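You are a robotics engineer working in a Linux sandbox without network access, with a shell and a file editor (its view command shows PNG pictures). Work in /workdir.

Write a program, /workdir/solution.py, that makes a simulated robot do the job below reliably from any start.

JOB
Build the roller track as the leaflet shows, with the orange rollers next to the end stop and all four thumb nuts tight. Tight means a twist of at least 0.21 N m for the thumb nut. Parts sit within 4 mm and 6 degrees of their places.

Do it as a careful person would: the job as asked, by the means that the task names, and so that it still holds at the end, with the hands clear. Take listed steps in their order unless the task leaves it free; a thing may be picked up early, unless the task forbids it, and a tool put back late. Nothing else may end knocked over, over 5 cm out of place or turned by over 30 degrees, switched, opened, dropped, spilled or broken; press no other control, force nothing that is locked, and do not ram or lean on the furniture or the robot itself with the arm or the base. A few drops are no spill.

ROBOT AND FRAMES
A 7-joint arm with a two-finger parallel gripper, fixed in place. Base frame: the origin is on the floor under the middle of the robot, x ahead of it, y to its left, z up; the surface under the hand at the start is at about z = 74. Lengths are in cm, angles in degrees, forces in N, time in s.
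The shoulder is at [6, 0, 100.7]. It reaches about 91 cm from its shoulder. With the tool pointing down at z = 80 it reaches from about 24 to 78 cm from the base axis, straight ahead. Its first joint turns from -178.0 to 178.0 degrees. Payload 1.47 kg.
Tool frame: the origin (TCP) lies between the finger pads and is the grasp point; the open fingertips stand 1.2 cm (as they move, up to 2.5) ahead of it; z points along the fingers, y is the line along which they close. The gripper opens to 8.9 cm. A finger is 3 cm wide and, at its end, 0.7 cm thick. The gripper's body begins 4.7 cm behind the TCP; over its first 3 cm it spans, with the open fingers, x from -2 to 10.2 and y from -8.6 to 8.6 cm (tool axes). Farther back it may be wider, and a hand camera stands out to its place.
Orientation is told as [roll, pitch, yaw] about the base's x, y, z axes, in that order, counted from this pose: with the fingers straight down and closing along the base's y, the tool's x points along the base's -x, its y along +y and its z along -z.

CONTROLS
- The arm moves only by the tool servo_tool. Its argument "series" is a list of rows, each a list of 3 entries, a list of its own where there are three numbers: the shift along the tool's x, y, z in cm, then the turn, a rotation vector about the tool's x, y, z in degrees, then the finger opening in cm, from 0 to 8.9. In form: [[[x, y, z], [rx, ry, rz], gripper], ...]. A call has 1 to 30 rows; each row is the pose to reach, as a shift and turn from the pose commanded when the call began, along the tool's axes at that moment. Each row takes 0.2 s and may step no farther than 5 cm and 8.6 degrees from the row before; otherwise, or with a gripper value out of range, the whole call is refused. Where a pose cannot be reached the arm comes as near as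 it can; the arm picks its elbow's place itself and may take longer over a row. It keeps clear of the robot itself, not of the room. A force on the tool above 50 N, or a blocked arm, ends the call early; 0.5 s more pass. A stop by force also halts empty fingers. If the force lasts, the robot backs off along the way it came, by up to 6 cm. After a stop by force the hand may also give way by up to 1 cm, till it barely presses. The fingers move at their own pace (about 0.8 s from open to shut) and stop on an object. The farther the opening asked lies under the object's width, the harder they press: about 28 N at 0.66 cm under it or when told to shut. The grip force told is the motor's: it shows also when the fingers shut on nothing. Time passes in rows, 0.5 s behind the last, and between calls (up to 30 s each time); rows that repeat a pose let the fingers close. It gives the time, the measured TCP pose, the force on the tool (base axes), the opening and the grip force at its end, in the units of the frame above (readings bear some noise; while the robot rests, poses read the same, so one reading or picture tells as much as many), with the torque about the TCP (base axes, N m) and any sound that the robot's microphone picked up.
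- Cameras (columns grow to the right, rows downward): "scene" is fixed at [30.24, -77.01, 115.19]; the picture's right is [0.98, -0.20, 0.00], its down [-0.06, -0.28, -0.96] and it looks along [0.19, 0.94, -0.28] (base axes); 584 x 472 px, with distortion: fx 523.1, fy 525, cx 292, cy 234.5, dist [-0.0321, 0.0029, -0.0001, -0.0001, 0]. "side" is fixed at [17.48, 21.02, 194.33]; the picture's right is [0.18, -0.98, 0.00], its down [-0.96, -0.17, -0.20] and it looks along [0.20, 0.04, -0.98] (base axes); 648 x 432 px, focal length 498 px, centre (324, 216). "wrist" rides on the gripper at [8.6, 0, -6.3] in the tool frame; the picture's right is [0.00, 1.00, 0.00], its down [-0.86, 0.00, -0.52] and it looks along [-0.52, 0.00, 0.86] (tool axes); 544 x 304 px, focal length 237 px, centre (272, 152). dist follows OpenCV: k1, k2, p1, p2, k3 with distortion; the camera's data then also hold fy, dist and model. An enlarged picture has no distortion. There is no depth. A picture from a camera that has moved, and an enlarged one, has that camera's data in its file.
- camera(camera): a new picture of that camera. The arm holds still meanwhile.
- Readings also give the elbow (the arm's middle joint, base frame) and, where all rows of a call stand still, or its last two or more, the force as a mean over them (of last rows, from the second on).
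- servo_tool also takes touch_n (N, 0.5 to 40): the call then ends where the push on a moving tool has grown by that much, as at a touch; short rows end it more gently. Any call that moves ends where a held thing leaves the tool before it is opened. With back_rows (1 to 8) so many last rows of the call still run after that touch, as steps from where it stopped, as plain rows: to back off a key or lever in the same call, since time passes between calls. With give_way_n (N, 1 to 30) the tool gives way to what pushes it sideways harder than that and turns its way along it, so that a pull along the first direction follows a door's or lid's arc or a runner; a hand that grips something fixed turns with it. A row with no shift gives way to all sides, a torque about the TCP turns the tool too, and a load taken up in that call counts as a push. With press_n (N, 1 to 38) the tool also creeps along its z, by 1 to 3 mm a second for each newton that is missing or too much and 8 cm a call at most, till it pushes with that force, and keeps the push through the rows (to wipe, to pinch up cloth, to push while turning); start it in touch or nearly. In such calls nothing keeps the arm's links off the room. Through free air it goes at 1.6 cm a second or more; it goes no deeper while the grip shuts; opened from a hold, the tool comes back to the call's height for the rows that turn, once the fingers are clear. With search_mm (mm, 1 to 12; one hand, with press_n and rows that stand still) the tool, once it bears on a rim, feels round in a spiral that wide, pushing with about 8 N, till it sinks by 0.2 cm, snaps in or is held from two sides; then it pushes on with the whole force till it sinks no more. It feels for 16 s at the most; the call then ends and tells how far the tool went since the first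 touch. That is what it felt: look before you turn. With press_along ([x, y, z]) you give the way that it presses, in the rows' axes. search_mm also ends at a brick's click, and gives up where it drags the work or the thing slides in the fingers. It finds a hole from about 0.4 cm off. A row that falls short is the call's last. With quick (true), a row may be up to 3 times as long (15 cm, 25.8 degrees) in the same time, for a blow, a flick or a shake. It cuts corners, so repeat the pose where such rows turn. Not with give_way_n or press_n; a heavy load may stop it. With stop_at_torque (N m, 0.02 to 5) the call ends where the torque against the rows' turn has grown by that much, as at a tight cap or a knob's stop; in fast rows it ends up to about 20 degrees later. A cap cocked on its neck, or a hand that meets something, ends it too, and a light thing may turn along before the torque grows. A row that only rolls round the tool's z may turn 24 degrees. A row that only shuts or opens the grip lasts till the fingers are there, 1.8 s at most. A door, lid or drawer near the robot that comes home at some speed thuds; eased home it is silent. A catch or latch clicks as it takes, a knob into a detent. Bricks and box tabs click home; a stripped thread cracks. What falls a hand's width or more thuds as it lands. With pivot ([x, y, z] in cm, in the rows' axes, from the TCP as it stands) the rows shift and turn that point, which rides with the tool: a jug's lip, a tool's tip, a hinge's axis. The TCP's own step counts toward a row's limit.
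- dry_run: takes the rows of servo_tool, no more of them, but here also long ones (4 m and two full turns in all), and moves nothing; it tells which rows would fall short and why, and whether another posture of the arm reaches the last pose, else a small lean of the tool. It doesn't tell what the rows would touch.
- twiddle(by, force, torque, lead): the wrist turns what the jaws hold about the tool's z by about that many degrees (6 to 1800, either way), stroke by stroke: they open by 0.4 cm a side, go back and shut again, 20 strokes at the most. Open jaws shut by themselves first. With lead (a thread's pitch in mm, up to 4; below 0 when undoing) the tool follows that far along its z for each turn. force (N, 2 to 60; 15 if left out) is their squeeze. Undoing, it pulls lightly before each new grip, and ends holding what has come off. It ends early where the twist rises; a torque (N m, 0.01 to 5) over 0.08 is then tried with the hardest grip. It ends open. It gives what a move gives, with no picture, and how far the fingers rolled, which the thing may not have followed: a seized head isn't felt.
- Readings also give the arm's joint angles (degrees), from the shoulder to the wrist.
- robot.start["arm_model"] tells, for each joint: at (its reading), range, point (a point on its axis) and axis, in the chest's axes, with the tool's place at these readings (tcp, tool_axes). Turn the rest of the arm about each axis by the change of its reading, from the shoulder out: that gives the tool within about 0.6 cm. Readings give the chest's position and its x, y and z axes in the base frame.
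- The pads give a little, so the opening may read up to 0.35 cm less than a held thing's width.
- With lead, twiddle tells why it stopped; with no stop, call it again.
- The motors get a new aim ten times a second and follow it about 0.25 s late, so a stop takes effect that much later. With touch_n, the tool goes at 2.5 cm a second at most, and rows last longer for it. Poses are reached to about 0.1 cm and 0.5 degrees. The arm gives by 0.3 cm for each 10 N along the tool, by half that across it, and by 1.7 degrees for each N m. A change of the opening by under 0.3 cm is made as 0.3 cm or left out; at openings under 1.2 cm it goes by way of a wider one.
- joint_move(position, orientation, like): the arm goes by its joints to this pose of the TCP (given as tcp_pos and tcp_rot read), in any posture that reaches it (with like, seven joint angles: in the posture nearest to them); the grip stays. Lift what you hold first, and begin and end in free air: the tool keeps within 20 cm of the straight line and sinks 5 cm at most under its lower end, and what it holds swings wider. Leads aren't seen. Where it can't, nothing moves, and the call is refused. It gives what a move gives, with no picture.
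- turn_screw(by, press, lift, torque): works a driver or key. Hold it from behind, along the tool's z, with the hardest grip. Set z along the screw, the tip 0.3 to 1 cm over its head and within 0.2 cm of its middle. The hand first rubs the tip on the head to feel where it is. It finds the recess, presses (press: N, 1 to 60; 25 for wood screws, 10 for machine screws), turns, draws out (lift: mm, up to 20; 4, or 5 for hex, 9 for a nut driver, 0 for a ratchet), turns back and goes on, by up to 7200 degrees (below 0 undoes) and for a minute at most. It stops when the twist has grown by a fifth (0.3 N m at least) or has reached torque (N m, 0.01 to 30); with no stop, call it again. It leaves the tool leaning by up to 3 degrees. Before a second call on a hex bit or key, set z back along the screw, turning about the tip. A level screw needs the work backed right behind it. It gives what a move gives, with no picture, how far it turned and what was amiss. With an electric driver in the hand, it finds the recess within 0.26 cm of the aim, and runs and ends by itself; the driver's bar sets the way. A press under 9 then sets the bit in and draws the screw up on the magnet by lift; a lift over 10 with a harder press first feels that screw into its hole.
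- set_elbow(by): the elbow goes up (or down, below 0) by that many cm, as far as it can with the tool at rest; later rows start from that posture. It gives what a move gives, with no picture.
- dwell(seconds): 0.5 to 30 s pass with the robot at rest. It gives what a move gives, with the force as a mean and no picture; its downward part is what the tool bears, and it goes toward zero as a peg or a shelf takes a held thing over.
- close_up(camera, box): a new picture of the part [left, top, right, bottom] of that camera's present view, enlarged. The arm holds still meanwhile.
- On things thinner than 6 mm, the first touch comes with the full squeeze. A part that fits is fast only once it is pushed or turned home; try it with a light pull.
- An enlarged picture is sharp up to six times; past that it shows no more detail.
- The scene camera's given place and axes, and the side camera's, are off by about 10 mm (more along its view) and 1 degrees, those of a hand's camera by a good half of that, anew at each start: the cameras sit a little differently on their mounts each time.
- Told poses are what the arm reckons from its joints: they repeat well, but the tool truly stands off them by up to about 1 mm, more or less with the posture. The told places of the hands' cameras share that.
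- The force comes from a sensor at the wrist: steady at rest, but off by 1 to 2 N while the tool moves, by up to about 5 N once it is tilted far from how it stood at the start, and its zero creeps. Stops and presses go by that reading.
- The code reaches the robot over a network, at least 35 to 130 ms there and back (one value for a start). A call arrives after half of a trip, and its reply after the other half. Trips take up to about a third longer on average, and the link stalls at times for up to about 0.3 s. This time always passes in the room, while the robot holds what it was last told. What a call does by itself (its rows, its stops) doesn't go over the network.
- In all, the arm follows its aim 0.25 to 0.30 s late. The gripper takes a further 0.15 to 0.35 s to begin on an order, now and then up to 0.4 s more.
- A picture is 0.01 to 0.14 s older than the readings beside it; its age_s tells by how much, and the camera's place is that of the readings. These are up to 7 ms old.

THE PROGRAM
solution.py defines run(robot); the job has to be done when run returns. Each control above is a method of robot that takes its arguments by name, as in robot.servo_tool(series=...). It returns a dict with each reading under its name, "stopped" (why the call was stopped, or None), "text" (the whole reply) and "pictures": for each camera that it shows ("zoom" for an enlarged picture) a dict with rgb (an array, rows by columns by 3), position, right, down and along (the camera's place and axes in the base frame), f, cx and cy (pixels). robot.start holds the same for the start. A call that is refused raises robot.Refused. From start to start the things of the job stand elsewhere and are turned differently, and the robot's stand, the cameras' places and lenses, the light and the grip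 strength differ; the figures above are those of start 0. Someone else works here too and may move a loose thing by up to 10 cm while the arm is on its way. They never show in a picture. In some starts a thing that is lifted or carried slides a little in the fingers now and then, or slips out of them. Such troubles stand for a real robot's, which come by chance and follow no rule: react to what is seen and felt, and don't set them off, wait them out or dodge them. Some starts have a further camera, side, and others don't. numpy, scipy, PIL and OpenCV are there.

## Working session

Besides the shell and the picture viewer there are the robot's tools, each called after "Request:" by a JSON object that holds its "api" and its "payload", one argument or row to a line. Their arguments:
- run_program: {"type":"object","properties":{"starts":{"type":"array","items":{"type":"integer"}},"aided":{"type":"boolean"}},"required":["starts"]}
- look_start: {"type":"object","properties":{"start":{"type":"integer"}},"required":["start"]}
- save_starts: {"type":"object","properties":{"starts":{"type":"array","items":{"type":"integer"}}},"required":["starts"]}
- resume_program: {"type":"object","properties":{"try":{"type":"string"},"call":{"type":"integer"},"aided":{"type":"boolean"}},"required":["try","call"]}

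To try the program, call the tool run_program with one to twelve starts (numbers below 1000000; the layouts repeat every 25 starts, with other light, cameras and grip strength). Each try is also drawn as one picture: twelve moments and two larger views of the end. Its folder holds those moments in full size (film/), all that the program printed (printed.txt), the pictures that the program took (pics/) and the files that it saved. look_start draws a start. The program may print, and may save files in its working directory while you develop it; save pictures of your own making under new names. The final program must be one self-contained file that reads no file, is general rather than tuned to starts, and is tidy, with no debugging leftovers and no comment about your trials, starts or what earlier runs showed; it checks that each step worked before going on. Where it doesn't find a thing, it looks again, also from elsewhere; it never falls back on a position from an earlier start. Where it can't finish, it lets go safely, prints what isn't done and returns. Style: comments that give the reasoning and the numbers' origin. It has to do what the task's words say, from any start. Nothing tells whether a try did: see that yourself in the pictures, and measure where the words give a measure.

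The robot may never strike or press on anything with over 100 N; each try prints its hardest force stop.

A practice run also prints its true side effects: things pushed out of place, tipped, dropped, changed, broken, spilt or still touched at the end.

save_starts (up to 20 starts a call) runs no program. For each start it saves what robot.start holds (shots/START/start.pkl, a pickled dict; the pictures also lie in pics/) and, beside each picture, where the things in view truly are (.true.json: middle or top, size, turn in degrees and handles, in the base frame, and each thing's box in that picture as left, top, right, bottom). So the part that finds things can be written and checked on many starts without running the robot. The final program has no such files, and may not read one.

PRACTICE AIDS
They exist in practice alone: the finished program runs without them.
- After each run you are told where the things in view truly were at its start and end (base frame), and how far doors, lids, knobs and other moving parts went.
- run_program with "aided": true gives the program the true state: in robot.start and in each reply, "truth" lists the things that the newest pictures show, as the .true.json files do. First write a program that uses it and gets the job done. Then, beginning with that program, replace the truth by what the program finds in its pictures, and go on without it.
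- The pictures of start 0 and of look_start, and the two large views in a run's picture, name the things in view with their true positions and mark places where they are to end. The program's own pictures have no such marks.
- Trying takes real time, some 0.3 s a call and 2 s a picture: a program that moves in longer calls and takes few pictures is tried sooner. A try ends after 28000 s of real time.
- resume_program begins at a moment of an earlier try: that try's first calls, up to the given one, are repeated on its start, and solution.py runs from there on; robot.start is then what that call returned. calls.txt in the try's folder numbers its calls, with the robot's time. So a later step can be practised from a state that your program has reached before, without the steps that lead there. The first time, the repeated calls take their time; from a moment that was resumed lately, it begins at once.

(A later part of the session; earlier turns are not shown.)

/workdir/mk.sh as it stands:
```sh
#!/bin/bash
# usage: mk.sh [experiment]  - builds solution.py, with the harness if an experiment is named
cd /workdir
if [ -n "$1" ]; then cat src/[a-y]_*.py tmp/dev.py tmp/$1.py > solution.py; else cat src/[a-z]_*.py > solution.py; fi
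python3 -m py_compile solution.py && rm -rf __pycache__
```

```bash
cd /workdir; cat src/a_geom.py src/b_parts.py
```

```text
"""Builds the roller track in the leaflet's order: rails, steel rollers, orange rollers,
end stop, sleeves, guide bars, thumb nuts.

Everything is measured with the wrist camera.  Its mount is first calibrated on the base
plate; then each part is found by colour, located by fitting its edges, measured again in
the fingers just before it goes in, and checked by touch and by sight once it is in.
Lengths are in cm, angles in degrees, forces in N, torques in N m.
"""
import itertools
from contextlib import suppress

import cv2
import numpy as np
from scipy.ndimage import gaussian_filter1d
from scipy.optimize import least_squares
from scipy.spatial.transform import Rotation

X, Y, Z = np.eye(3)
SQUARE_TURNS = np.round(Rotation.create_group('O').as_matrix())  # the 24 ways to lay a box square
inv = np.linalg.inv
norm = np.linalg.norm


class Trouble(Exception):
    """A step went wrong in a way that a fresh look and another go may mend."""


# ---------------------------------------------------------------- poses (4 x 4 matrices)

def rot(vector):
    return Rotation.from_rotvec(np.array(vector, float), degrees=True).as_matrix()


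def rotvec(matrix):
    return Rotation.from_matrix(matrix).as_rotvec(degrees=True)


def frame(place=(0, 0, 0), axes=np.eye(3)):
    pose = np.eye(4)
    pose[:3, :3], pose[:3, 3] = axes, place
    return pose


def shifted(pose, by):
    return frame(pose[:3, 3] + by, pose[:3, :3])


def turned(pose, vector, pivot):
    turn = rot(vector)
    return frame(pivot - turn @ pivot, turn) @ pose


def apply(pose, points):
    return np.asarray(points, float) @ pose[:3, :3].T + pose[:3, 3]


def unit(vectors):
    return vectors / np.maximum(norm(vectors, axis=-1, keepdims=True), 1e-9)


def wrap(angle):
    return (angle + 180) % 360 - 180


def bearing(vector):
    return np.degrees(np.arctan2(vector[1], vector[0]))


def angle_between(a, b):
    return np.degrees(np.arccos(np.clip(unit(a) @ unit(b), -1, 1)))


def gap(a, b):
    """Distance and angle between two poses."""
    return norm(a[:3, 3] - b[:3, 3]), norm(rotvec(a[:3, :3].T @ b[:3, :3]))


def tool_axes(heading, pitch=0.0, roll=0.0):
    """Fingers down and the camera's side towards `heading`; pitch swings the fingers
    towards that side, roll swings them to its left."""
    return rot(Z * heading) @ rot(X * roll) @ rot(-Y * pitch) @ np.diag([1.0, -1, -1])


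# ---------------------------------------------------------------- boxes: (pose, half sizes)

def box(x0, x1, y0, y1, z0, z1):
    low, high = np.array([x0, y0, z0], float), np.array([x1, y1, z1], float)
    return frame((low + high) / 2), abs(high - low) / 2


def placed(pose, boxes):
    return [(pose @ own, half) for own, half in boxes]


def skin(boxes, step=0.7):
    """Points all over the faces of the boxes."""
    points = []
    for pose, half in boxes:
        grid = np.meshgrid(*[np.linspace(-h, h, int(np.ceil(2 * h / step)) + 1) for h in half])
        grid = np.stack(grid, -1).reshape(-1, 3)
        points.append(apply(pose, grid[(abs(grid) > half - 1e-6).any(1)]))
    return np.vstack(points)


def clearances(points, boxes, enough=1.0):
    """The least distance from the points to each box (below 0 inside), up to `enough`."""
    result = np.full(len(boxes), enough)
    low, high = points.min(0) - enough, points.max(0) + enough
    for k, (pose, half) in enumerate(boxes):
        extent = abs(pose[:3, :3]) @ half
        if (pose[:3, 3] + extent > low).all() and (pose[:3, 3] - extent < high).all():
            near = points[points[:, 2] < pose[2, 3] + extent[2] + enough]
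            out = abs((near - pose[:3, 3]) @ pose[:3, :3]) - half
            result[k] = (norm(np.maximum(out, 0), axis=1) + np.minimum(out.max(1), 0)).min(initial=enough)
    return result


def hidden(points, eye, boxes):
    """Which of the points have one of the boxes between them and the eye."""
    result = np.zeros(len(points), bool)
    for pose, half in boxes:
        start = (eye - pose[:3, 3]) @ pose[:3, :3]
        way = (points - eye) @ pose[:3, :3] + 1e-12
        a, b = (-half - start) / way, (half - start) / way
        enter, leave = np.minimum(a, b).max(1), np.maximum(a, b).min(1)
        result |= (enter < leave) & (enter < 0.995) & (leave > 0)
    return result


# ---------------------------------------------------------------- the kit and the hand
# All sizes are the kit's own, measured in enlarged pictures.  A part's frame has its origin
# in the part's middle, x along a long part and z up.  The plate's frame lies in the middle
# of its top face, with x along the arrow.

PLATE_THICKNESS = 0.8
STUD_X, STUD_Y, STUD_HEIGHT = 15.0, 8.5, 9.9
STUDS = [(x, y) for y in (STUD_Y, -STUD_Y) for x in (-STUD_X, STUD_X)]
SLOTS, SLOT_WIDTH, SLOT_DEPTH = 4.6 * (np.arange(6) - 2.5), 0.9, 1.3
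RAIL_HEIGHT, SLEEVE_HEIGHT, BAR_HEIGHT, NUT_HEIGHT, STOP_HEIGHT = 3.6, 3.0, 1.6, 1.6, 6.2
ROLLER_RADIUS, ROLLER_AXIS_HEIGHT = 1.35, 2.7
TRAY_THICKNESS = 0.8
LEAN = rot(-X * 30)  # of the leaflet, which stands behind the plate
ARROW = [(-12, -0.9), (2, -0.9), (2, -2.7), (8, 0), (2, 2.7), (2, 0.9), (-12, 0.9)]


class Shape:
    """The edges by which a thing is located, as sample points with their tangents and the
    normals of the two faces that meet there."""

    def __init__(self, half, core, shiny=False):
        self.half, self.shiny = np.array(half, float), shiny
        self.enough = 0.35 if shiny else 0.48  # share of its edges to be found; bright steel shows fewer
        self.core = [(frame(), np.array(core, float))]  # solid: it hides the edges behind it
        self.samples = np.zeros((0, 4, 3))
        self.cylinders = []

    def add(self, *columns):
        self.samples = np.concatenate([self.samples, np.stack(np.broadcast_arrays(*columns), 1)])

    def line(self, a, b, face, other, count=None):
        a, b = np.array(a, float), np.array(b, float)
        share = np.linspace(0.15, 0.85, count or int(np.clip(norm(b - a), 6, 24)))
        self.add(a + share[:, None] * (b - a), unit(b - a), face, other)

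    def circle(self, middle, face, radius, rim=False, count=24):
        """A circle on a face: a hole's mouth, or with `rim` the end of a cylinder."""
        angle = np.linspace(0, 2 * np.pi, count, endpoint=False)[:, None]
        out = np.cos(angle) * Y + np.sin(angle) * np.cross(face, Y)
        self.add(middle + radius * out, np.cross(face, out), face, out if rim else face)

    def block(self, middle=(0, 0, 0), top=True):
        for along in range(3):
            for i, j in itertools.product((-1, 1), repeat=2):
                face, other = i * np.eye(3)[along - 1], j * np.eye(3)[along - 2]
                if top or max(face[2], other[2]) < 1:
                    centre, way = middle + (face + other) * self.half, np.eye(3)[along] * self.half
                    self.line(centre - way, centre + way, face, other)

    def cylinder(self, a, b, radius, count):
        self.cylinders.append((np.array(a, float), np.array(b, float), radius, count))

    def include(self, other, pose):
        point, *directions = other.samples.transpose(1, 0, 2)
        self.add(apply(pose, point), *(np.array(directions) @ pose[:3, :3].T))
        self.cylinders += [(apply(pose, a), apply(pose, b), *rest) for a, b, *rest in other.cylinders]
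        self.core += placed(pose, other.core)

    def edges(self, pose, eye, screens):
        """Points and tangents of the edges that the eye sees, in the thing's own frame."""
        own_eye = apply(inv(pose), eye)
        point, tangent, face, other = self.samples.transpose(1, 0, 2)
        sight = unit(own_eye - point)
        facing = np.maximum((face * sight).sum(1), (other * sight).sum(1)) > 0.03
        points, tangents = [point[facing]], [tangent[facing]]
        for a, b, radius, count in self.cylinders:  # a cylinder's outline depends on the eye
            axis = unit(b - a)
            across = own_eye - a - (own_eye - a) @ axis * axis
            if norm(across) > 1.5 * radius:
                sine = radius / norm(across)
                for side in (-1, 1):
                    out = sine * unit(across) + side * np.sqrt(1 - sine ** 2) * np.cross(axis, unit(across))
                    points.append(a + np.linspace(0.1, 0.9, count)[:, None] * (b - a) + radius * out)
                    tangents.append(np.tile(axis, (count, 1)))
        points, tangents = np.vstack(points), np.vstack(tangents)
        seen = ~hidden(apply(pose, points), eye, list(screens) + placed(pose, self.core))
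        return points[seen], tangents[seen]


def plate_shape():
    shape = Shape((17, 10, PLATE_THICKNESS / 2), (0, 0, 0))
    shape.block(middle=-Z * PLATE_THICKNESS / 2)
    for a, b in zip(ARROW, ARROW[1:] + ARROW[:1]):
        shape.line((*a, 0.02), (*b, 0.02), Z, Z, count=20)
    for x, y in STUDS:
        shape.cylinder((x, y, 0), (x, y, STUD_HEIGHT), 0.4, 12)
    return shape


def leaflet_shape():
    """The leaflet's lower edge, 42 long and on a foot 0.3 thick, and the lower part of its sides."""
    shape, face, foot = Shape((21, 0, 0), (0, 0, 0)), LEAN @ -Y, 0.3 * Z
    shape.line(foot - 28 * X, foot + 28 * X, face, face, count=40)  # its samples span the middle 70 %
    for end in (foot + 21 * X, foot - 21 * X):
        shape.line(end, end + LEAN @ Z * 9, face, face, count=20)
    return shape


def teeth_shape(face):
    """Where the slots cross a rail's top; with its chamfers a slot is 1.4 wide."""
    shape = Shape((16.5, 1.0, RAIL_HEIGHT / 2), (0, 0, 0))
    for x in np.r_[SLOTS - 0.7, SLOTS + 0.7]:
        shape.line(face * RAIL_HEIGHT / 2 + (x, -1, 0), face * RAIL_HEIGHT / 2 + (x, 1, 0), face, face)
    return shape


def rail_shape(toppled=False):
    top = RAIL_HEIGHT / 2
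    shape = Shape((16.5, 1.0, top), (16.4, 0.9, top - 0.1))
    shape.block(top=False)
    shape.include(teeth_shape(Z), np.eye(4))
    for side in (-1, 1):
        shape.line((16.5 * side, -1, top), (16.5 * side, 1, top), Z, Z)
        for a, b in zip([-16.5, *(SLOTS + 0.7)], [*(SLOTS - 0.7), 16.5]):
            shape.line((a, side, top), (b, side, top), Z, side * Y)
    for x, face in itertools.product((-STUD_X, STUD_X), (Z, -Z)):
        shape.circle(x * X + top * face, face, 0.46)
    for x, side in itertools.product(SLOTS, (Y, -Y)) if toppled else ():  # it shows the slots' outline
        outline = side + np.array([(x + i * SLOT_WIDTH / 2, 0, top - depth)
                                   for i, depth in ((-1, 0.3), (-1, SLOT_DEPTH), (1, SLOT_DEPTH), (1, 0.3))])
        for a, b in zip(outline, outline[1:]):
            shape.line(a, b, side, side)
    return shape


def bar_shape():
    shape = Shape((16.5, 1.1, BAR_HEIGHT / 2), (16.4, 1.0, 0.7))
    shape.block()
    for x, face in itertools.product((-STUD_X, STUD_X), (Z, -Z)):
        shape.circle(x * X + BAR_HEIGHT / 2 * face, face, 0.46)
    return shape


def stop_shape():
    shape = Shape((6.0, 0.8, STOP_HEIGHT / 2), (5.9, 0.7, 3.0))
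    shape.block()
    return shape


def roller_shape(axle=0.4, body=1.39, shiny=False):
    shape = Shape((9.3, ROLLER_RADIUS, ROLLER_RADIUS), (7.2, 0.9, 0.9), shiny)
    shape.cylinder(-7.1 * X, 7.1 * X, body, 16)
    for end in (X, -X):
        shape.circle(7.1 * end, end, 1.39, rim=True)
        shape.circle(7.3 * end, end, 1.1, rim=True)  # the chamfer ends at the black bearing
        shape.cylinder(7.5 * end, 9.2 * end, axle, 8)
        shape.circle(9.3 * end, end, axle, rim=True, count=12)
    return shape


def ring_shape(radius, height, bore, collar=0.0):
    """A sleeve, or a nut's head, which stands on a narrow collar."""
    shape = Shape((radius, radius, height / 2), (0.65 * radius, 0.65 * radius, height / 2 - collar - 0.1))
    top, bottom = Z * height / 2, Z * (collar - height / 2)
    shape.cylinder(bottom, top, radius, 8)
    for middle, face in ((top, Z), (bottom, -Z)):
        shape.circle(middle, face, radius, rim=True, count=36)
        shape.circle(middle, face, bore)
    return shape


PLATE, LEAFLET = plate_shape(), leaflet_shape()
# Bright steel mirrors the wood along its outline, so on the bench it looks 0.1 slimmer.
ON_WOOD = {'steel roller': roller_shape(0.3, 1.29, True), 'orange roller': roller_shape(0.3, 1.39, True)}
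SHAPES = {'rail': rail_shape(), 'steel roller': roller_shape(), 'orange roller': roller_shape(),
          'end stop': stop_shape(), 'sleeve': ring_shape(1.0, SLEEVE_HEIGHT, 0.44),
          'bar': bar_shape(), 'nut': ring_shape(1.48, NUT_HEIGHT, 0.42, 0.5)}
TOPPLED_SHAPES = {**SHAPES, 'rail': rail_shape(toppled=True), 'nut': ring_shape(1.48, NUT_HEIGHT, 0.42, 0.5)}
TOPPLED_SHAPES['nut'].include(ring_shape(0.79, 0.5, 0.42), frame(-0.55 * Z))  # it shows its bright collar
COUNTS = {'rail': 2, 'steel roller': 4, 'orange roller': 2, 'end stop': 1, 'sleeve': 4,
          'bar': 2, 'nut': 4}
RINGS = ('sleeve', 'nut')
ROLLERS = ('steel roller', 'orange roller')


def fingertip(opening):
    """How far the tips stand ahead of the TCP: the fingers swing on links 5.5 long."""
    return np.sqrt(5.5 ** 2 - (opening / 2 - 0.9) ** 2) - 3.0


def finger_boxes(opening):
    tip, boxes = fingertip(opening), []
    for side in (-1, 1):
        pad = side * opening / 2
        boxes += [box(-1.6, 1.6, pad, pad + side * 0.7, tip - 0.9, tip),
                  box(-1.6, 1.6, pad, pad + side * 1.35, tip - 4.0, tip - 0.9),
                  box(-1.6, 1.6, pad, pad + side * 2.3, tip - 5.0, tip - 4.0),
                  box(-1.2, 1.2, pad, pad + side * 3.6, tip - 6.0, tip - 5.0),
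                  box(-1.0, 1.0, pad, pad + side * 5.1, tip - 9.0, tip - 6.0)]
    return boxes


HAND = [box(-2.7, 2.7, -5.2, 5.2, -8.0, -4.7), box(-3.8, 3.8, -5.2, 5.2, -15.0, -8.0),
        box(7.5, 11.8, -1.5, 1.5, -10.8, -5.8),  # the camera
        box(3.0, 8.6, -0.7, 0.7, -13.0, -8.5),  # its stalk
        box(-6.0, -3.0, -2.5, 2.5, -12.5, -8.2),  # the box on the other side
        box(-5.0, 5.0, -5.0, 5.0, -28.0, -15.0)]  # the wrist
HAND_SKIN = skin(HAND, 0.8)  # so close that no stud passes between its points
```

```bash
cd /workdir; cat src/d_arm.py; cat tmp/dev.py
```

```text
# ---------------------------------------------------------------- moving

LEAST_SPARE = 0.3  # of the arm's reach; stretched further, it no longer follows its rows
MOST_SPARE = 49.5  # folded so far, the elbow is 5 degrees from its end


class Arm:
    """The arm in base-frame poses.  Rows count from the commanded pose, so that is kept."""

    def __init__(self, robot):
        self.robot, self.reading = robot, robot.start
        self.model = {key: np.array(value) for key, value in robot.start['arm_model'].items()}
        self.chest = frame(robot.start['chest position'], np.array(robot.start['chest axes']).T)
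        self.rest = frame(self.model['tcp'], Rotation.from_matrix(self.model['tool_axes'].T).as_matrix())
        self.shoulder = apply(self.chest, self.model['point'][1])
        self.aim = self.chest @ self.rest
        self.opening = min(8.9, self.width)
        self.tool_to_camera = inv(self.aim) @ camera_pose(robot.start['pictures']['wrist'])
        self.mount = np.eye(4)  # from the camera's told pose to its true one

    @property
    def pose(self):
        turn = Rotation.from_euler('xyz', self.reading['tcp_rot'], degrees=True).as_matrix()
        return frame(self.reading['tcp_pos'], turn @ np.diag([-1.0, 1, -1]))

    @property
    def width(self):
        return self.reading['gripper_width']

    @property
    def force(self):
        return np.array(self.reading['force'])

    @property
    def moment(self):
        return np.array(self.reading['moment'])

    def outward(self, place):
        return bearing(place - self.shoulder)

    def swing(self, pose):
        """The camera's heading, counted from straight away from the robot.  The last joint
        ends 175 degrees either way from there."""
        return wrap(bearing(pose[:3, 0]) - self.outward(pose[:3, 3]))

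    def joints_for(self, pose):
        """Joint angles with the elbow up and over the line to the hand, or None."""
        goal = inv(self.chest) @ pose
        joints = np.array([self.outward(pose[:3, 3]), 20, 0, 90, 0, 65, -self.swing(pose)])
        for _ in range(40):
            chain, axes, pivots = np.eye(4), [], []
            turns = Rotation.from_rotvec(self.model['axis'] * (joints - self.model['at'])[:, None], degrees=True)
            for axis, pivot, turn in zip(self.model['axis'], self.model['point'], turns.as_matrix()):
                axes.append(chain[:3, :3] @ axis)
                pivots.append(apply(chain, pivot))
                chain = chain @ frame(pivot - turn @ pivot, turn)
            tool = chain @ self.rest
            error = np.r_[(goal - tool)[:3, 3] / 30, np.radians(rotvec(goal[:3, :3] @ tool[:3, :3].T))]
            if norm(error) < 1e-3:
                low, high = self.model['range'].T
                return joints if ((joints > low + 5) & (joints < high - 5)).all() else None
            jacobian = np.c_[np.cross(axes, tool[:3, 3] - pivots) / 30, axes].T
            step = jacobian.T @ np.linalg.solve(jacobian @ jacobian.T + 0.002 * np.eye(6), error)
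            joints = joints + np.degrees(step) * min(1, 0.4 / norm(step))
        return None

    def spare(self, pose):
        """How much farther the arm could stretch.  By the arm's model, upper arm and forearm
        make 64.88, and the wrist lies 24.68 up the tool's axis and 7.6 beside it."""
        way = pose[:3, 3] - 24.68 * pose[:3, 2] - self.shoulder
        along = way @ pose[:3, 2]
        return 64.88 - np.hypot(along, np.sqrt(way @ way - along ** 2) - 7.6)

    def reaches(self, pose, spare=1.0):
        """Whether the pose has reach to spare and keeps the wrist bent (straight, it is singular)."""
        if self.spare(pose) < spare or abs(self.swing(pose)) > 140:
            return False
        joints = self.joints_for(pose)
        return joints is not None and joints[5] > 22

    def within(self, pose):
        """The pose, drawn in towards the robot if it is out of reach."""
        while self.spare(pose) < LEAST_SPARE and norm((pose[:3, 3] - self.shoulder)[:2]) > 20:
            pose = shifted(pose, -0.1 * rot(Z * self.outward(pose[:3, 3]))[:, 0])
        return pose

    def between(self, start, end, step):
        """Poses along a straight line; the hand turns the way that its last joint allows."""
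        turn = wrap(self.outward(end[:3, 3]) - self.outward(start[:3, 3])) + self.swing(end) - self.swing(start)
        lean = rotvec(start[:3, :3].T @ rot(-Z * turn) @ end[:3, :3])
        way = end[:3, 3] - start[:3, 3]
        count = int(np.ceil(max(norm(way) / step, (abs(turn) + norm(lean)) / min(8.3, 2.25 * step), 1e-6)))
        return [frame(start[:3, 3] + way * k, rot(Z * turn * k) @ start[:3, :3] @ rot(lean * k))
                for k in np.arange(1, count + 1) / count]

    def path(self, goals, step):
        return [pose for a, b in zip([self.aim, *goals], goals) for pose in self.between(a, b, step)]

    def follow(self, poses, **options):
        """Runs through the poses, one a row.  Tells why it stopped early, if it did."""
        while poses:
            rows = []
            for pose in poses[:30]:
                change = inv(self.aim) @ pose
                rows.append([change[:3, 3].tolist(), rotvec(change[:3, :3]).tolist(), float(self.opening)])
                if norm(rows[-1][1]) > 160:
                    break
            self.reading = self.robot.servo_tool(series=rows, **options)
            if self.reading['stopped']:
                self.aim = self.pose
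                return self.reading['stopped']
            self.aim, poses = poses[len(rows) - 1], poses[len(rows):]
        return None

    def move(self, *goals, step=3.5, **options):
        """Through free air and to rest: the last pose is held while the arm catches up.  Where
        the straight way leads out of reach, as when a leaning hand swings round, it bends inwards."""
        for _ in range(2):
            way = [self.within(pose) for pose in self.path(goals, step)[:-1]] + [goals[-1]]
            stopped = self.follow(self.path(way, 1.05 * step) + [goals[-1]] * 3, **options)
            if stopped:
                raise Trouble(stopped)
            # Stops and presses shift the commanded pose; at rest the readings show where it is.
            distance, angle = gap(self.pose, goals[-1])
            if distance < 0.25 and angle < 1.5:
                error = inv(self.aim) @ self.pose
                self.aim = self.aim @ frame(0.6 * error[:3, 3], rot(0.6 * rotvec(error[:3, :3])))
                return
            self.aim, goals = self.pose, goals[-1:]
        if distance > 0.6 or angle > 3:
            raise Trouble('the arm fell short')

    def feel(self, force, shift=0.0, **options):
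        """Presses straight down with this force, while the hand moves sideways by `shift`."""
        down, goal = (-Z @ self.aim[:3, :3]).tolist(), shifted(self.aim, shift)
        stopped = self.follow(self.path([goal], 0.25) + [goal] * 4, press_n=force, press_along=down, **options)
        self.aim = self.pose
        return stopped

    def grip(self, opening):
        self.opening = opening
        self.follow([self.aim] * 4)

    def let_go(self, opening):
        """Opens the fingers and backs them off along their length."""
        self.grip(min(opening, 8.9))
        self.move(*[self.within(self.aim @ frame(-back * Z)) for back in (2, 4)], step=1.5)

    @property
    def twist(self):
        """How far the upper arm is turned from its plain posture.  Rows let this creep, until
        the arm would meet the body or a joint its end."""
        return abs(self.reading['joint angles'][2])

    def raise_elbow(self):
        if self.twist > 25:
            self.reading = self.robot.set_elbow(by=30)

    def unwind(self, pose):
        """To a pose high in free air, with the joints in their plain posture."""
        turn = Rotation.from_matrix(pose[:3, :3] @ np.diag([-1.0, 1, -1])).as_euler('xyz', degrees=True)
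        self.reading = self.robot.joint_move(position=pose[:3, 3].tolist(), orientation=turn.tolist(),
                                             like=self.joints_for(pose).tolist())
        self.aim = pose
        self.move(pose)

    def facing(self, target, distance, swing=0, pitch=31):
        """A tool pose from which the camera looks at the target (at pitch 31, straight down).
        Where that is out of reach, the hand leans outwards or inwards as far as it has to."""
        away = self.outward(target)
        for lean in sorted(range(-60, 61, 4), key=abs):
            axes = rot(-lean * rot(Z * away)[:, 1]) @ tool_axes(away + swing, pitch)
            pose = frame(target - axes @ (self.tool_to_camera[:3, 3] + distance * self.tool_to_camera[:3, 2]), axes)
            if self.reaches(pose):
                return pose
        raise Trouble('no viewpoint within reach')

    def picture(self, left, top, right, bottom):
        reply = self.robot.close_up(camera='wrist', box=[float(v) for v in (left, top, right, bottom)])
        return View(reply['pictures']['zoom'], self.mount, self.tool_to_camera, self.width)

    def overview(self, tiles=1):
        """All that the camera sees; in more tiles it shows more detail."""
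        size = np.array(self.robot.start['pictures']['wrist']['rgb'].shape[1::-1])
        tile = size * min(1, 1.04 / tiles)  # tiles overlap a little
        corners = itertools.product(*np.linspace((0, 0), size - tile, tiles).T)
        return [self.picture(*corner, *(corner + tile)) for corner in corners]

    def close_up(self, boxes):
        """A picture just large enough for as much of the boxes as is in sight."""
        whole = View(self.robot.start['pictures']['wrist'], self.mount, self.tool_to_camera, self.width)
        whole.told = self.pose @ self.tool_to_camera
        whole.correct(self.mount)
        pixels = np.clip(whole.project(skin(boxes, 3)), 0, whole.size)
        half = whole.size * np.clip((np.ptp(pixels, axis=0) / whole.size).max() + 0.03, 1 / 5, 1) / 2
        middle = np.clip((pixels.min(0) + pixels.max(0)) / 2, half, whole.size - half)
        return self.picture(*(middle - half), *(middle + half))

# ================= development harness
import pickle, time, os, traceback
np.set_printoptions(suppress=True, precision=2, linewidth=200)
NAMES={'slotted side rail':'rail','guide bar':'bar','steel roller':'steel roller','brake roller':'orange roller','spacer sleeve':'sleeve','end stop':'end stop','thumb nut':'nut'}
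import builtins
LOG = open('log.txt', 'w')
def log(*a): builtins.print(*a, file=LOG, flush=True)
def say(*a): log('SAY', *a); builtins.print(*a)
def print(*a): say(f'[{SPY[0].n+BASE[0]}]', *a)
class Spy:
    def __init__(s, robot):
        s.r = robot; s.start = robot.start; s.Refused = robot.Refused; s.n = 0; s.truth = None; s.job = None; s.t = 0
    def __getattr__(s, k):
        f = getattr(s.r, k)
        def call(**kw):
            r = f(**kw); s.n += 1
            if r.get('truth') is not None: s.truth = r['truth']
            if 'tcp_pos' in r:
                s.t = r['time_s']
                P = s.job.bench.plate if s.job else None
                p = np.array(r['tcp_pos']) if P is None else apply(inv(P), r['tcp_pos'])
                o = {a: b for a, b in kw.items() if a not in ('series','position','orientation','like','press_along')}
                extra = [l.split('; the commanded')[0] for l in r['text'].split('\n') if not l.startswith('joints allow') and l.split(':')[0] not in ('time_s','mean force','tcp_pos','tcp_rot','force','moment','gripper_width','grip_force','joint angles','elbow','chest position','chest axes')]
                log(f"  #{s.n+BASE[0]} t{s.t:.0f} {k[:5]} {len(kw.get('series', []))} {o or ''} p{p} F{r['force']} M{r['moment']} w{r['gripper_width']} g{r['grip_force']} J{np.round(r['joint angles']).astype(int).tolist()}", '|'.join(extra)[:260])
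                if 'heard' in r['text']: say(f'[{s.n+BASE[0]}]', [l for l in extra if 'heard' in l])
            return r
        return call
def pv(pose): return f'{pose[:3,3]} {rotvec(pose[:3,:3])}'
def overlay(tag, shape, pose, view):
    im = view.rgb.astype(np.uint8).copy()
    im = cv2.resize(im, None, fx=1.5, fy=1.5)
    for p in view.edges(shape, pose, [])[1]: cv2.circle(im, tuple(((p + 0.5) * 1.5).astype(int)), 1, (0, 255, 0), -1)
    cv2.imwrite(f'ov_{SPY[0].n+BASE[0]:04d}_{tag}.jpg', im[..., ::-1])
def wrapm(cls, name, after=None, before=None):
    f = getattr(cls, name)
    def g(self, *a, **k):
        if before: before(self, *a, **k)
        t = time.process_time()
        r = f(self, *a, **k)
        CPU[0] = time.process_time() - t
        if after: after(self, r, *a, **k)
        return r
    setattr(cls, name, g)
SPY = [None]; LAST = [None]; CPU = [0]; BASE = [0]
wrapm(Arm, 'close_up', lambda s, r, *a: LAST.__setitem__(0, r))
def true_of(name, place):
    T = [t for t in (SPY[0].truth or []) if NAMES.get(t['name']) == name]
    if not T: return ''
    t = min(T, key=lambda t: norm(np.array(t['centre']) - place))
    return f"TRUE{np.array(t['centre']) - place} yaw{t['yaw']} tilt{t['tilt']}" if norm(np.array(t['centre']) - place) < 3 or name != 'nut' else ''
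def _insp(s, r):
    g = s.held; d = inv(g.hold) @ r[0] @ g.bias
    log('INSPECT', g.part.name, pv(d), f'q{r[1]:.2f}', true_of(g.part.name, (LAST[0].tool @ g.hold)[:3,3]))
    overlay('hand', SHAPES[g.part.name], LAST[0].tool @ r[0], LAST[0])
wrapm(Job, 'sight_in_hand', _insp)
def _meas(s, r, part, views, rise=0, **k):
    if len(views) == 1:
        log('MEASURE', part.name, 'fitted' if part.fitted else 'loose', pv(inv(part.pose) @ r[0]), f'q{r[1]:.2f}', true_of(part.name, part.place))
        overlay('seat' if part.fitted else 'hover', part.shape, r[0], views[0])
wrapm(Bench, 'measure', _meas)
wrapm(Bench, 'recognise', lambda s, r, v: log('RECOGNISE', len(s.parts), f'cpu{CPU[0]:.1f}'))
wrapm(Job, 'lower', lambda s, r, seat, lowest: log('LOWER', f'h{s.height():.2f}', (inv(s.held.end) @ s.arm.pose @ s.held.hold)[:2,3]))
def _plan(s, g, part, *a, **k):
    if g is None: log('PLAN', part.name, 'NONE', f'cpu{CPU[0]:.1f}'); return
    t = inv(g.hold); a = s.arm
    log(f"PLAN {part.name} at {s.bench.local(part.place)} p{np.degrees(np.arcsin(t[2,0])):.0f} tip{apply(t,[0,0,2.5])} r{np.degrees(np.arcsin(np.clip(g.start[2,1],-1,1))):.0f}/{np.degrees(np.arcsin(np.clip(g.end[2,1],-1,1))):.0f} sw{a.swing(g.start@t):.0f}/{a.swing(g.end@t):.0f} o{g.opening} cpu{CPU[0]:.1f}")
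wrapm(Planner, 'grasp', _plan)
wrapm(Planner, 'errand', lambda s, g, part: log('ERRAND', part.name, g and (g.start[2,2].round(1), g.end[2,2].round(1), s.bench.local(g.start[:3,3]), s.bench.local(g.end[:3,3])), f'cpu{CPU[0]:.1f}'))
wrapm(Planner, 'stroke', lambda s, r, seat: log('STROKE', 4*(len(r)-1), f'p{np.degrees(np.arcsin(r[0][2,0])):.0f} sw{s.arm.swing(r[0]):.0f} cpu{CPU[0]:.1f}'))
def _complete(s, seat):
    log('====', seat.name, s.bench.local(seat.pose[:3,3])); save(s)
wrapm(Job, 'complete', None, _complete)
def save(job):
    r = job.arm.robot
    st = {k: v for k, v in r.start.items() if k != 'truth'}
    b = job.bench
    d = dict(leaflet=b.leaflet, site=b.site, start=st, arm={k: v for k, v in job.arm.__dict__.items() if k != 'robot'}, plate=b.plate, level=b.level, grooves=b.grooves,
             parts=[{k: v for k, v in p.__dict__.items() if k != 'shape'} for p in b.parts])
    pickle.dump(d, open(f'state_{r.n + BASE[0]}.pkl', 'wb')); log('STATE', r.n + BASE[0])
def load(robot, path):
    d = pickle.load(open(path, 'rb')); BASE[0] = int(path.split('_')[-1][:-4])
    spy = Spy(robot); spy.start = d['start']; job = Job(spy); spy.job = job; SPY[0] = spy
    job.arm.__dict__.update(d['arm']); b = job.bench; b.plate, b.level = d['plate'], d['level']
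    b.grooves = d['grooves'] if 'grooves' in d else [shifted(t[0], Z*1.75) for t in d['tray']]
    for p in d['parts']:
        b.parts.append(Part(p['name'], p['pose'])); b.parts[-1].__dict__.update(p)
    b.site = d.get('site', b.plate); b.leaflet = d.get('leaflet', b.site @ frame((0, 19, -0.8))); job.seats = b.seats = leaflet_steps(b.plate)
    for seat in job.seats:
        for p in b.parts:
            if p.fitted and p.name == seat.name and norm(p.place - seat.pose[:3,3]) < 1.2: seat.part = p
    return job
def guarded(f):
    try: f()
    except Exception as e: say('FAILED', repr(e)); log(traceback.format_exc())
def fresh(robot):
    spy = Spy(robot); job = Job(spy); spy.job = job; SPY[0] = spy
    return job
wrapm(Job, 'hook', lambda s, r, seat, tilt: (log('HOOK', tilt, f'h{s.height():.2f}'),))
def _fallen0(s, name, place, views): pickle.dump((name, place, [v.__dict__ for v in views], [p.__dict__ for p in s.parts], s.plate, s.site, s.leaflet, s.grooves, s.level, SPY[0].truth), open(f'fallen_{SPY[0].n+BASE[0]}.pkl', 'wb'))
def _fallen(s, r, name, place, views):
    p = s.parts[-1]
    if p.askew:
        say('FALLEN', name, pv(inv(s.site) @ p.pose), true_of(name, p.place), f'cpu{CPU[0]:.0f}')
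        for k, v in enumerate(views): overlay(f'fallen{k}', p.shape, p.pose, v)
    else: say('FALLEN none', f'cpu{CPU[0]:.0f}', [(s.local(t['centre']), t['yaw'], t['tilt']) for t in SPY[0].truth or [] if NAMES.get(t['name']) == name and all(norm(np.array(t['centre']) - p.place) > 0.7 for p in s.parts)])
wrapm(Bench, 'recognise_fallen', _fallen, _fallen0)
def _tight(s, r, seat, least): log('TIGHT', s.bench.local(seat.pose[:3,3]), round(seat.twist, 2))
wrapm(Job, 'pull_tight', _tight)

_refine = refine
LASTFIT = [None]
def refine(shape, pose, views, leeway, *a, **k):
    r = _refine(shape, pose, views, leeway, *a, **k); LASTFIT[0] = shape, r, views
    return r
def _track(s, r, views, screens=(), anywhere=False):
    shape, (pose, q), _ = LASTFIT[0]; P = s.plate
    log('TRACK', 'wide' * anywhere, pv(inv(P) @ pose), f'q{q:.2f} max{min(r[1], 99):.2f} cpu{CPU[0]:.1f}')
    if r[1] > 0.25: overlay('track', shape, pose, views[0])
wrapm(Bench, 'see_track', _track)
wrapm(Bench, 'move_track', lambda s, r, pose: log('MOVED'))
wrapm(Bench, 'locate_leaflet', lambda s, r, v: log('LEAFLET', pv(inv(s.site) @ s.leaflet), LASTFIT[0][1][1]))
_check = Job.check
def check(s, seat):
    part = seat.part
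    try: return _check(s, seat)
    finally:
        shape, (pose, q), views = LASTFIT[0]
        log('MEASURE', part.name, 'fitted', pv(inv(part.pose) @ pose), f'q{q:.2f}', len(views), true_of(part.name, part.place))
        overlay('seat', shape, pose, views[0])
Job.check = check
def _slide(s, g, part):
    if g is None: log('SLIDE NONE', f'cpu{CPU[0]:.1f}'); return
    _plan(s, g, part); log('SLIDE', g.width, round(gap(g.start, g.end)[0], 1))
wrapm(Planner, 'slide', _slide)
wrapm(Planner, 'drag', lambda s, r, part: log('DRAG', part.name, r and (s.bench.local(r[0][:3, 3]), r[1], r[0][2, :3])))
```

```bash
cd /workdir; ls runs/069_start286 | head -30; grep -n "FETCH\|STATE\|Trouble\|ERRAND" runs/069_start286/log.txt | head -20; sed -n 1,400p src/c_vision.py
```

```text
calls.txt
film
film.png
log.txt
pics
printed.txt
solution.py
state_679.pkl
state_686.pkl
state_733.pkl
state_780.pkl
state_828.pkl
state_873.pkl
2:STATE 679
22:SAY   FETCH nut False [  5.98 -11.14   0.  ] None cpu2.2
23:ERRAND nut None cpu59.3
25:SAY [684] Trouble: the nut cannot be gripped as its place needs
29:STATE 686
54:SAY   FETCH nut False [  5.99 -11.15   0.  ] None cpu2.0
55:ERRAND nut None cpu67.9
57:SAY [696] Trouble: the nut cannot be gripped as its place needs
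74:STATE 733
99:SAY   FETCH nut False [  5.98 -11.15   0.  ] None cpu1.9
100:ERRAND nut None cpu55.0
102:SAY [743] Trouble: the nut cannot be gripped as its place needs
119:STATE 780
144:SAY   FETCH nut False [  5.98 -11.15   0.  ] None cpu1.8
145:ERRAND nut None cpu55.1
147:SAY [790] Trouble: the nut cannot be gripped as its place needs
165:STATE 828
187:SAY   FETCH nut False [  5.98 -11.15   0.  ] None cpu1.8
188:ERRAND nut None cpu52.8
190:SAY [835] Trouble: the nut cannot be gripped as its place needs

# ---------------------------------------------------------------- seeing

class View:
    """An enlarged wrist picture (these have no distortion) and where it was taken."""

    def __init__(self, picture, mount, tool_to_camera, opening):
        self.rgb = picture['rgb'].astype(np.float32)
        self.size = np.array(self.rgb.shape[1::-1])
        self.focal = picture['f']
        self.centre = np.array([picture['cx'], picture['cy']]) - 0.5  # told from the pixel's corner
        self.told = camera_pose(picture)
        self.tool = self.told @ inv(tool_to_camera)
        self.fingers = placed(self.tool, finger_boxes(opening))
        self.correct(mount)

    def correct(self, mount):
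        self.pose = self.told @ mount
        self.eye = self.pose[:3, 3]

    def project(self, points):
        local = (points - self.eye) @ self.pose[:3, :3]
        return self.centre + self.focal * local[..., :2] / np.maximum(local[..., 2:], 0.1)

    def inside(self, pixels, margin=0):
        return ((pixels > margin) & (pixels < self.size - 1 - margin)).all(-1)

    def shows(self, points, screens=()):
        return self.inside(self.project(points), 8) & ~hidden(points, self.eye, self.fingers + list(screens))

    def edges(self, shape, pose, screens):
        """The shape's edge points in this picture: in its own frame, in pixels, the
        normals in the picture and the pixels per cm there."""
        own, tangents = shape.edges(pose, self.eye, self.fingers + list(screens))
        points = apply(pose, own)
        pixels = self.project(points)
        way = unit(self.project(apply(pose, own + 0.01 * tangents)) - pixels)
        scale = self.focal / np.maximum((points - self.eye) @ self.pose[:3, 2], 0.1)
        keep = self.inside(pixels, 4)
        return own[keep], pixels[keep], way[keep, ::-1] * [1, -1], scale[keep]

    def layers(self, shape):
        """The picture in which a shape's edges are sought.  Bright steel has strong highlights
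        and a faint outline, but it stands out from the wood by having no tint."""
        if not shape.shiny:
            return self.rgb
        tint = (self.rgb[..., 0] - self.rgb[..., 2]) / (self.rgb.max(2) + 20)
        return np.dstack([0.5 * self.rgb, 300 * tint]).astype(np.float32)

    def nearest_edges(self, layers, pixels, normals, span):
        """The sharpest change of colour along each normal, nearer ones preferred, and
        whether it stands out from the grain (about 1 level a pixel)."""
        steps = np.arange(-span - 2, span + 2.1, 0.5)
        at = (pixels[:, None] + steps[:, None] * normals[:, None]).astype(np.float32)
        along = (normals[:, None, ::-1] * [1, -1]).astype(np.float32)
        profile = sum(cv2.remap(layers, at + k * along, None, cv2.INTER_LINEAR,
                                borderMode=cv2.BORDER_REPLICATE) for k in (-1.5, 0, 1.5)) / 3
        slope = 2 * norm(gaussian_filter1d(profile, 2, axis=1, order=1, mode='nearest'), axis=2)
        peak = (slope >= np.roll(slope, 1, 1)) & (slope > np.roll(slope, -1, 1)) & (abs(steps) <= span)
        merit = peak * np.sqrt(slope) * np.exp(-(steps / span) ** 2)
        best, row = np.clip(merit.argmax(1), 1, len(steps) - 2), np.arange(len(pixels))
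        a, b, c = slope[row, best - 1], slope[row, best], slope[row, best + 1]
        offset = steps[best] + 0.25 * np.clip((a - c) / np.minimum(a - 2 * b + c, -1e-6), -1, 1)
        return pixels + offset[:, None] * normals, peak[row, best] & (b > 2.5)


def camera_pose(picture):
    axes = np.array([picture['right'], picture['down'], picture['along']], float).T
    return frame(picture['position'], Rotation.from_matrix(axes).as_matrix())


class Matches:
    """Edge points of a shape paired with the edges found near them in one view."""

    def __init__(self, view, shape, pose, span, screens=()):
        own, pixels, normals, scale = view.edges(shape, pose, screens)
        self.view, self.expected, found = view, len(own), np.zeros(len(own), bool)
        if len(own):
            pixels, found = view.nearest_edges(view.layers(shape), pixels, normals, max(2.5, span * np.median(scale)))
        self.own, self.pixels, self.normals, self.scale = own[found], pixels[found], normals[found], scale[found]

    def misses(self, pose):
        """How far, in cm, the model's edges lie from those found."""
        return ((self.view.project(apply(pose, self.own)) - self.pixels) * self.normals).sum(1) / self.scale


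def varied(pose, axes, change):
    """The pose after a shift along and a turn about the given axes (six numbers)."""
    return frame(pose[:3, 3] + axes @ change[:3], rot(axes @ change[3:]) @ pose[:3, :3])


def search(shape, pose, views, spans, axes=np.eye(3), screens=(), step=0.12):
    """The pose on a grid (within +-spans) whose edges lie best on the pictures' edges."""
    lever = np.radians(max(shape.half.max() * 0.7, 2.0))
    counts = np.ceil(np.array(spans) * np.repeat([1, lever], 3) / step).astype(int)
    ranges = [np.linspace(-s, s, 2 * n + 1) for s, n in zip(spans, counts)]
    shifts, turns = (np.array(list(itertools.product(*r))) for r in (ranges[:3], ranges[3:]))
    score = np.zeros((len(turns), len(shifts)))
    for view in views:
        own, _, normals, scale = view.edges(shape, pose, screens)
        if len(own) < 5:
            continue
        shrink = min(1.0, 1.5 / (step * np.median(scale)))  # a grid step becomes 1.5 pixels
        small = cv2.resize(view.layers(shape), None, fx=shrink, fy=shrink, interpolation=cv2.INTER_AREA)
        small = cv2.GaussianBlur(small, (0, 0), 0.7)
        dx, dy = (cv2.Sobel(small, -1, *order) / 8 for order in ((1, 0), (0, 1)))
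        # Edge strength across 12 directions, levelled so that a faint edge counts too.
        strength = np.stack([norm(dx * np.cos(a) + dy * np.sin(a), axis=2) for a in np.arange(12) * np.pi / 12])
        strength = np.pad(strength / (strength + 8), ((0, 0), (1, 1), (1, 1)), constant_values=0.2)
        direction = np.round(np.arctan2(normals[:, 1], normals[:, 0]) * 12 / np.pi).astype(int) % 12
        for k, turn in enumerate(turns):
            points = apply(varied(pose, axes, np.r_[0, 0, 0, turn]), own) + (shifts @ axes.T)[:, None]
            at = np.clip((view.project(points) + 0.5) * shrink + 1, 0, np.array(strength.shape[:0:-1]) - 1).astype(int)
            score[k] += strength[direction, at[..., 1], at[..., 0]].sum(1)
    # Where the pictures cannot tell, the pose stays as it was.
    score *= 1 - 0.01 * norm(shifts, axis=1) - 0.01 * lever * norm(turns, axis=1)[:, None]
    if not score.any():
        return pose
    k, j = np.unravel_index(score.argmax(), score.shape)
    return varied(pose, axes, np.r_[shifts[j], turns[k]])


def refine(shape, pose, views, leeway, axes=np.eye(3), screens=()):
    """Fits the edges to a fraction of a pixel.  `leeway` tells how far each of the six
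    freedoms may plausibly be off (0: not at all).  Gives the pose and the share of its
    edge points that were found where it puts them."""
    leeway, first = np.array(leeway, float), pose
    free = np.eye(6)[leeway > 0] * leeway
    change, blur = np.zeros(len(free)), 0.09 if shape.shiny else 0.04
    for span in np.array([0.16, 0.08, 0.03]) + blur:
        matches = [Matches(view, shape, pose, span, screens) for view in views]

        def misses(values):
            trial = varied(first, axes, values @ free)
            return np.concatenate([m.misses(trial) for m in matches] + [0.03 * values])

        change = least_squares(misses, change, loss='cauchy', f_scale=span / 3, max_nfev=15).x
        pose = varied(first, axes, change @ free)
    good = sum((abs(m.misses(pose)) < np.maximum(blur, 0.9 / m.scale)).sum() for m in matches)
    return pose, good / max(sum(m.expected for m in matches), 25)


def reconcile(sightings, plate):
    """A first guess at the plate and the mount, from where each view saw the plate."""
    marks = skin([box(-15, 15, -8, 8, 0, 1)], 15)

    def unpack(values):
        return varied(plate, np.eye(3), np.r_[values[6:9], 0, 0, values[9]]), frame(values[:3], rot(values[3:6]))

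    def misses(values):
        trial, mount = unpack(values)
        return np.concatenate([apply(told @ mount @ seen - trial, marks).ravel() for told, seen in sightings]
                              + [0.03 * values[:6]])

    return unpack(least_squares(misses, np.zeros(10), loss='soft_l1', f_scale=0.05).x)


def calibrate(views, plate, mount):
    """Solves for the camera's true mount and the level plate's pose together."""
    def unpack(values):
        new_mount = mount @ frame(values[:3], rot(values[3:6]))
        for view in views:
            view.correct(new_mount)
        return varied(plate, np.eye(3), np.r_[values[6:9], 0, 0, values[9]]), new_mount

    def misses(values):
        trial = unpack(values)[0]
        return np.concatenate([m.misses(trial) for m in matches] + [0.03 * values[:6]])

    unpack(np.zeros(10))
    for span in (0.3, 0.15, 0.08):
        matches = [Matches(view, PLATE, plate, span) for view in views]
        solution = least_squares(misses, np.zeros(10), loss='cauchy', f_scale=span / 3, max_nfev=20)
        plate, mount = unpack(solution.x)
    return plate, mount, np.median(abs(solution.fun))


def to_hsv(rgb):
    return cv2.split(cv2.cvtColor(rgb.astype(np.float32), cv2.COLOR_RGB2HSV))


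def colour_mask(view, name):
    """Where the picture has a part's colour.  The bench's wood serves as a grey card: in a
    light that makes the plate's arrow white, its red, green and blue are 0.5, 0.39 and 0.3."""
    rgb = cv2.GaussianBlur(view.rgb, (0, 0), 0.8) / 255
    hue, saturation, _ = to_hsv(rgb)
    wood = (abs(hue - 30) < 13) & (abs(saturation - 0.42) < 0.2)
    if wood.mean() > 0.03:
        rgb = rgb * [0.5, 0.39, 0.3] / np.median(rgb[wood], axis=0)
    hue, saturation, value = to_hsv(rgb)
    masks = {'rail': (abs(hue - 220) < 20) & (saturation > 0.3),
             'bar': (abs(hue - 44) < 8) & (saturation > 0.55),
             'orange roller': (abs(hue - 16) < 6) & (saturation > 0.6),
             'end stop': (abs(wrap(hue)) < 9) & (saturation > 0.45),
             'steel roller': (saturation < 0.22) & (value > 0.3),
             'sleeve': (saturation < 0.22) & (value > 0.58),
             'nut': (saturation < 0.22) & (value < 0.4)}
    return masks[name].astype(np.float32)


CELL = 0.2  # of the maps seen from above


class Map:
    """The views' colour masks laid onto a level plane, as if seen from straight above."""

    def __init__(self, views, low, high):
        self.views, self.low = views, np.array(low[:2], float)
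        self.grid = np.stack(np.meshgrid(*[np.arange(a, b, CELL) for a, b in zip(low[:2], high[:2])]), -1)

    def of(self, name, height):
        points = np.dstack([self.grid, np.full(self.grid.shape[:2], height)])
        total, weights = np.zeros((2, *self.grid.shape[:2]), np.float32)
        for view in self.views:
            pixels = view.project(points)
            weight = view.inside(pixels) * (unit(view.eye - points)[..., 2] ** 6)  # steep views count most
            free = np.ones(view.rgb.shape[:2], np.float32)
            for finger in view.fingers:
                cv2.fillConvexPoly(free, cv2.convexHull(view.project(skin([finger], 9)).astype(np.int32)), 0)
            pixels = pixels.astype(np.float32)
            weight *= cv2.remap(free, pixels, None, cv2.INTER_NEAREST)
            total += weight * cv2.remap(colour_mask(view, name), pixels, None, cv2.INTER_LINEAR)
            weights += weight
        return total / np.maximum(weights, 1e-6)

    def peaks(self, image, length, width, bore, count):
        """Places and headings at which a patch of this size (a ring, given a bore) is
        filled and its surroundings are not."""
        reach = int(np.hypot(length, width) / 2 / CELL) + 6
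        u, v = np.meshgrid(*[np.arange(-reach, reach + 1) * CELL] * 2)
        best, heading = np.full(image.shape, -1.0), np.zeros(image.shape)
        for angle in [0] if bore else np.arange(0, 180, max(2.5, 40 / max(length, width))):
            c, s = np.cos(np.radians(angle)), np.sin(np.radians(angle))
            if bore:
                out = np.maximum(np.hypot(u, v) - width / 2, bore - np.hypot(u, v))
            else:
                out = np.maximum(abs(c * u + s * v) - length / 2, abs(c * v - s * u) - width / 2)
            inner, outer = out < -0.1, (out > 0.2) & (out < 0.9)
            score = cv2.filter2D(image, -1, (inner / inner.sum() - outer / outer.sum()).astype(np.float32),
                                 borderType=cv2.BORDER_REPLICATE)
            heading[score > best] = angle
            best = np.maximum(best, score)
        found = []
        while len(found) < count and best.max() > 0.4:
            at = np.unravel_index(best.argmax(), best.shape)
            found.append((self.grid[at], heading[at], best[at]))
            local = (self.grid - self.grid[at]) @ rot(Z * heading[at])[:2, :2]
            best[(abs(local) < [0.9 * length, 0.9 * width]).all(-1)] = -1
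        return found


def find_plate(views, bench):
    """The plate's pose by its white arrow, or None."""
    for view in views:
        plan = Map([view], view.eye - 70, view.eye + 70)
        white = plan.of('sleeve', bench + PLATE_THICKNESS) > 0.5
        labels = cv2.connectedComponents(white.astype(np.uint8))[1]
        for label in np.flatnonzero(abs(np.bincount(labels.ravel()) * CELL ** 2 - 42) < 16):  # the arrow's area
            points = plan.grid[labels == label]
            middle = points.mean(0)
            way = np.linalg.svd(points - middle, full_matrices=False)[2][0]
            along, across = (points - middle) @ way, (points - middle) @ [-way[1], way[0]]
            if abs(np.ptp(along) - 19.5) > 3 or abs(np.ptp(across) - 5.2) > 1.5:
                continue
            way *= np.sign(along[abs(across) > 1.5].mean())  # the barbs lie towards the head
            # The arrow's centre of area lies 1.5 behind the plate's middle.
            pose = frame([*(middle + 1.5 * way), bench + PLATE_THICKNESS], rot(Z * bearing(way)))
            pose, quality = match_plate([view], pose)
            if quality > 0.45:
                return pose
    return None


def match_plate(views, pose):
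    """The plate as these views alone show it, whatever the mount's error."""
    pose = search(PLATE, pose, views, (2.1, 2.1, 1.5, 0, 0, 2), step=0.3)
    pose = search(PLATE, pose, views, (0.3, 0.3, 0.45, 0, 0, 0.6), step=0.15)
    return refine(PLATE, pose, views, (1, 1, 1, 1, 1, 1))


class Part:
    def __init__(self, name, pose, askew=False):
        self.name, self.pose = name, pose
        self.fitted = False  # whether it is in its place on the track
        self.askew = askew  # whether it has come down on other things, so at any height and slope

    @property
    def shape(self):
        if self.name in ROLLERS and not self.fitted:
            return ON_WOOD[self.name]
        return (SHAPES if self.upright else TOPPLED_SHAPES)[self.name]

    @property
    def vague(self):
        """Whether it is known by its colour alone."""
        return self.askew and self.name in RINGS

    @property
    def upright(self):
        return self.pose[2, 2] > 0.7

    @property
    def inverted(self):
        return self.pose[2, 2] < -0.7

    @property
    def on_end(self):
        return abs(self.pose[2, 0]) > 0.7

    @property
    def round(self):
        """Whether it looks the same from all sides."""
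        return self.name in RINGS and abs(self.pose[2, 2]) > 0.5

    @property
    def heading(self):
        """Told by the axis that stays level as it topples: y for a ring or a part on end, else x."""
        return bearing(self.pose[:3, 1]) - 90 if self.name in RINGS or self.on_end else bearing(self.pose[:3, 0])

    @property
    def posture(self):
        """Its axes with heading and slope taken out, and the height of its middle as it rests so."""
        axes = max(SQUARE_TURNS, key=lambda turn: (rot(Z * self.heading) @ turn * self.pose[:3, :3]).sum())
        return frame(Z * (abs(axes[2]) @ self.shape.half), axes)

    @property
    def place(self):
        return self.pose[:3, 3]

    def boxes(self, pose=None):
        if self.name in ROLLERS:  # four slats make an octagon
            own = [(frame(axes=rot(X * 45 * k)), np.array([7.35, 1.3, 0.5])) for k in range(4)]
            own.append(box(-9.3, 9.3, -0.25, 0.25, -0.25, 0.25))
        else:
            own = [(frame(), self.shape.half)]
        return placed(self.pose if pose is None else pose, own)
```

```bash
cd /workdir; echo /workdir/runs/068_start275/state_768.pkl > tmp/x8.cfg; ./mk.sh x8; cat runs/068_start275/printed.txt | tail -30
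```

```text
  FETCH sleeve [19.3   2.13  0.2 ] [22.  -5.   0.2] cpu1.6
[535] ['heard: thud']
DROP sleeve 22/38 [  0.87 -14.  ]
[536] Trouble: dropped
  NOW [('sleeve', [-2.9, -14.0, 0.7], 1)]
[631] ['heard: thud']
DROP nut 20/23 [-15.    8.5]
[632] Trouble: dropped
  NOW [('nut', [-22.0, 4.2, 0.0], 1)]
[683] ['heard: thud']
DROP nut 14/28 [ 19.51 -14.  ]
[684] Trouble: dropped
  NOW [('nut', [16.3, 2.1, 1.5], 0)]
[728] ['heard: thud']
DROP nut 20/27 [-19.73 -14.  ]
[729] Trouble: dropped
  NOW [('nut', [-19.7, -14.0, 0.0], 1)]
[778] Trouble: the nut is not where it was
  NOW []
[813] Trouble: the nut is not where it was
  NOW []
[851] Trouble: the nut is not where it was
  NOW []
[891] Trouble: the nut is not where it was
  NOW []
[925] Trouble: the nut is not where it was
  NOW []
[960] Trouble: the nut is not where it was
[960] Stopped: six tries at one step have failed
[964] Not done: fit nut
```

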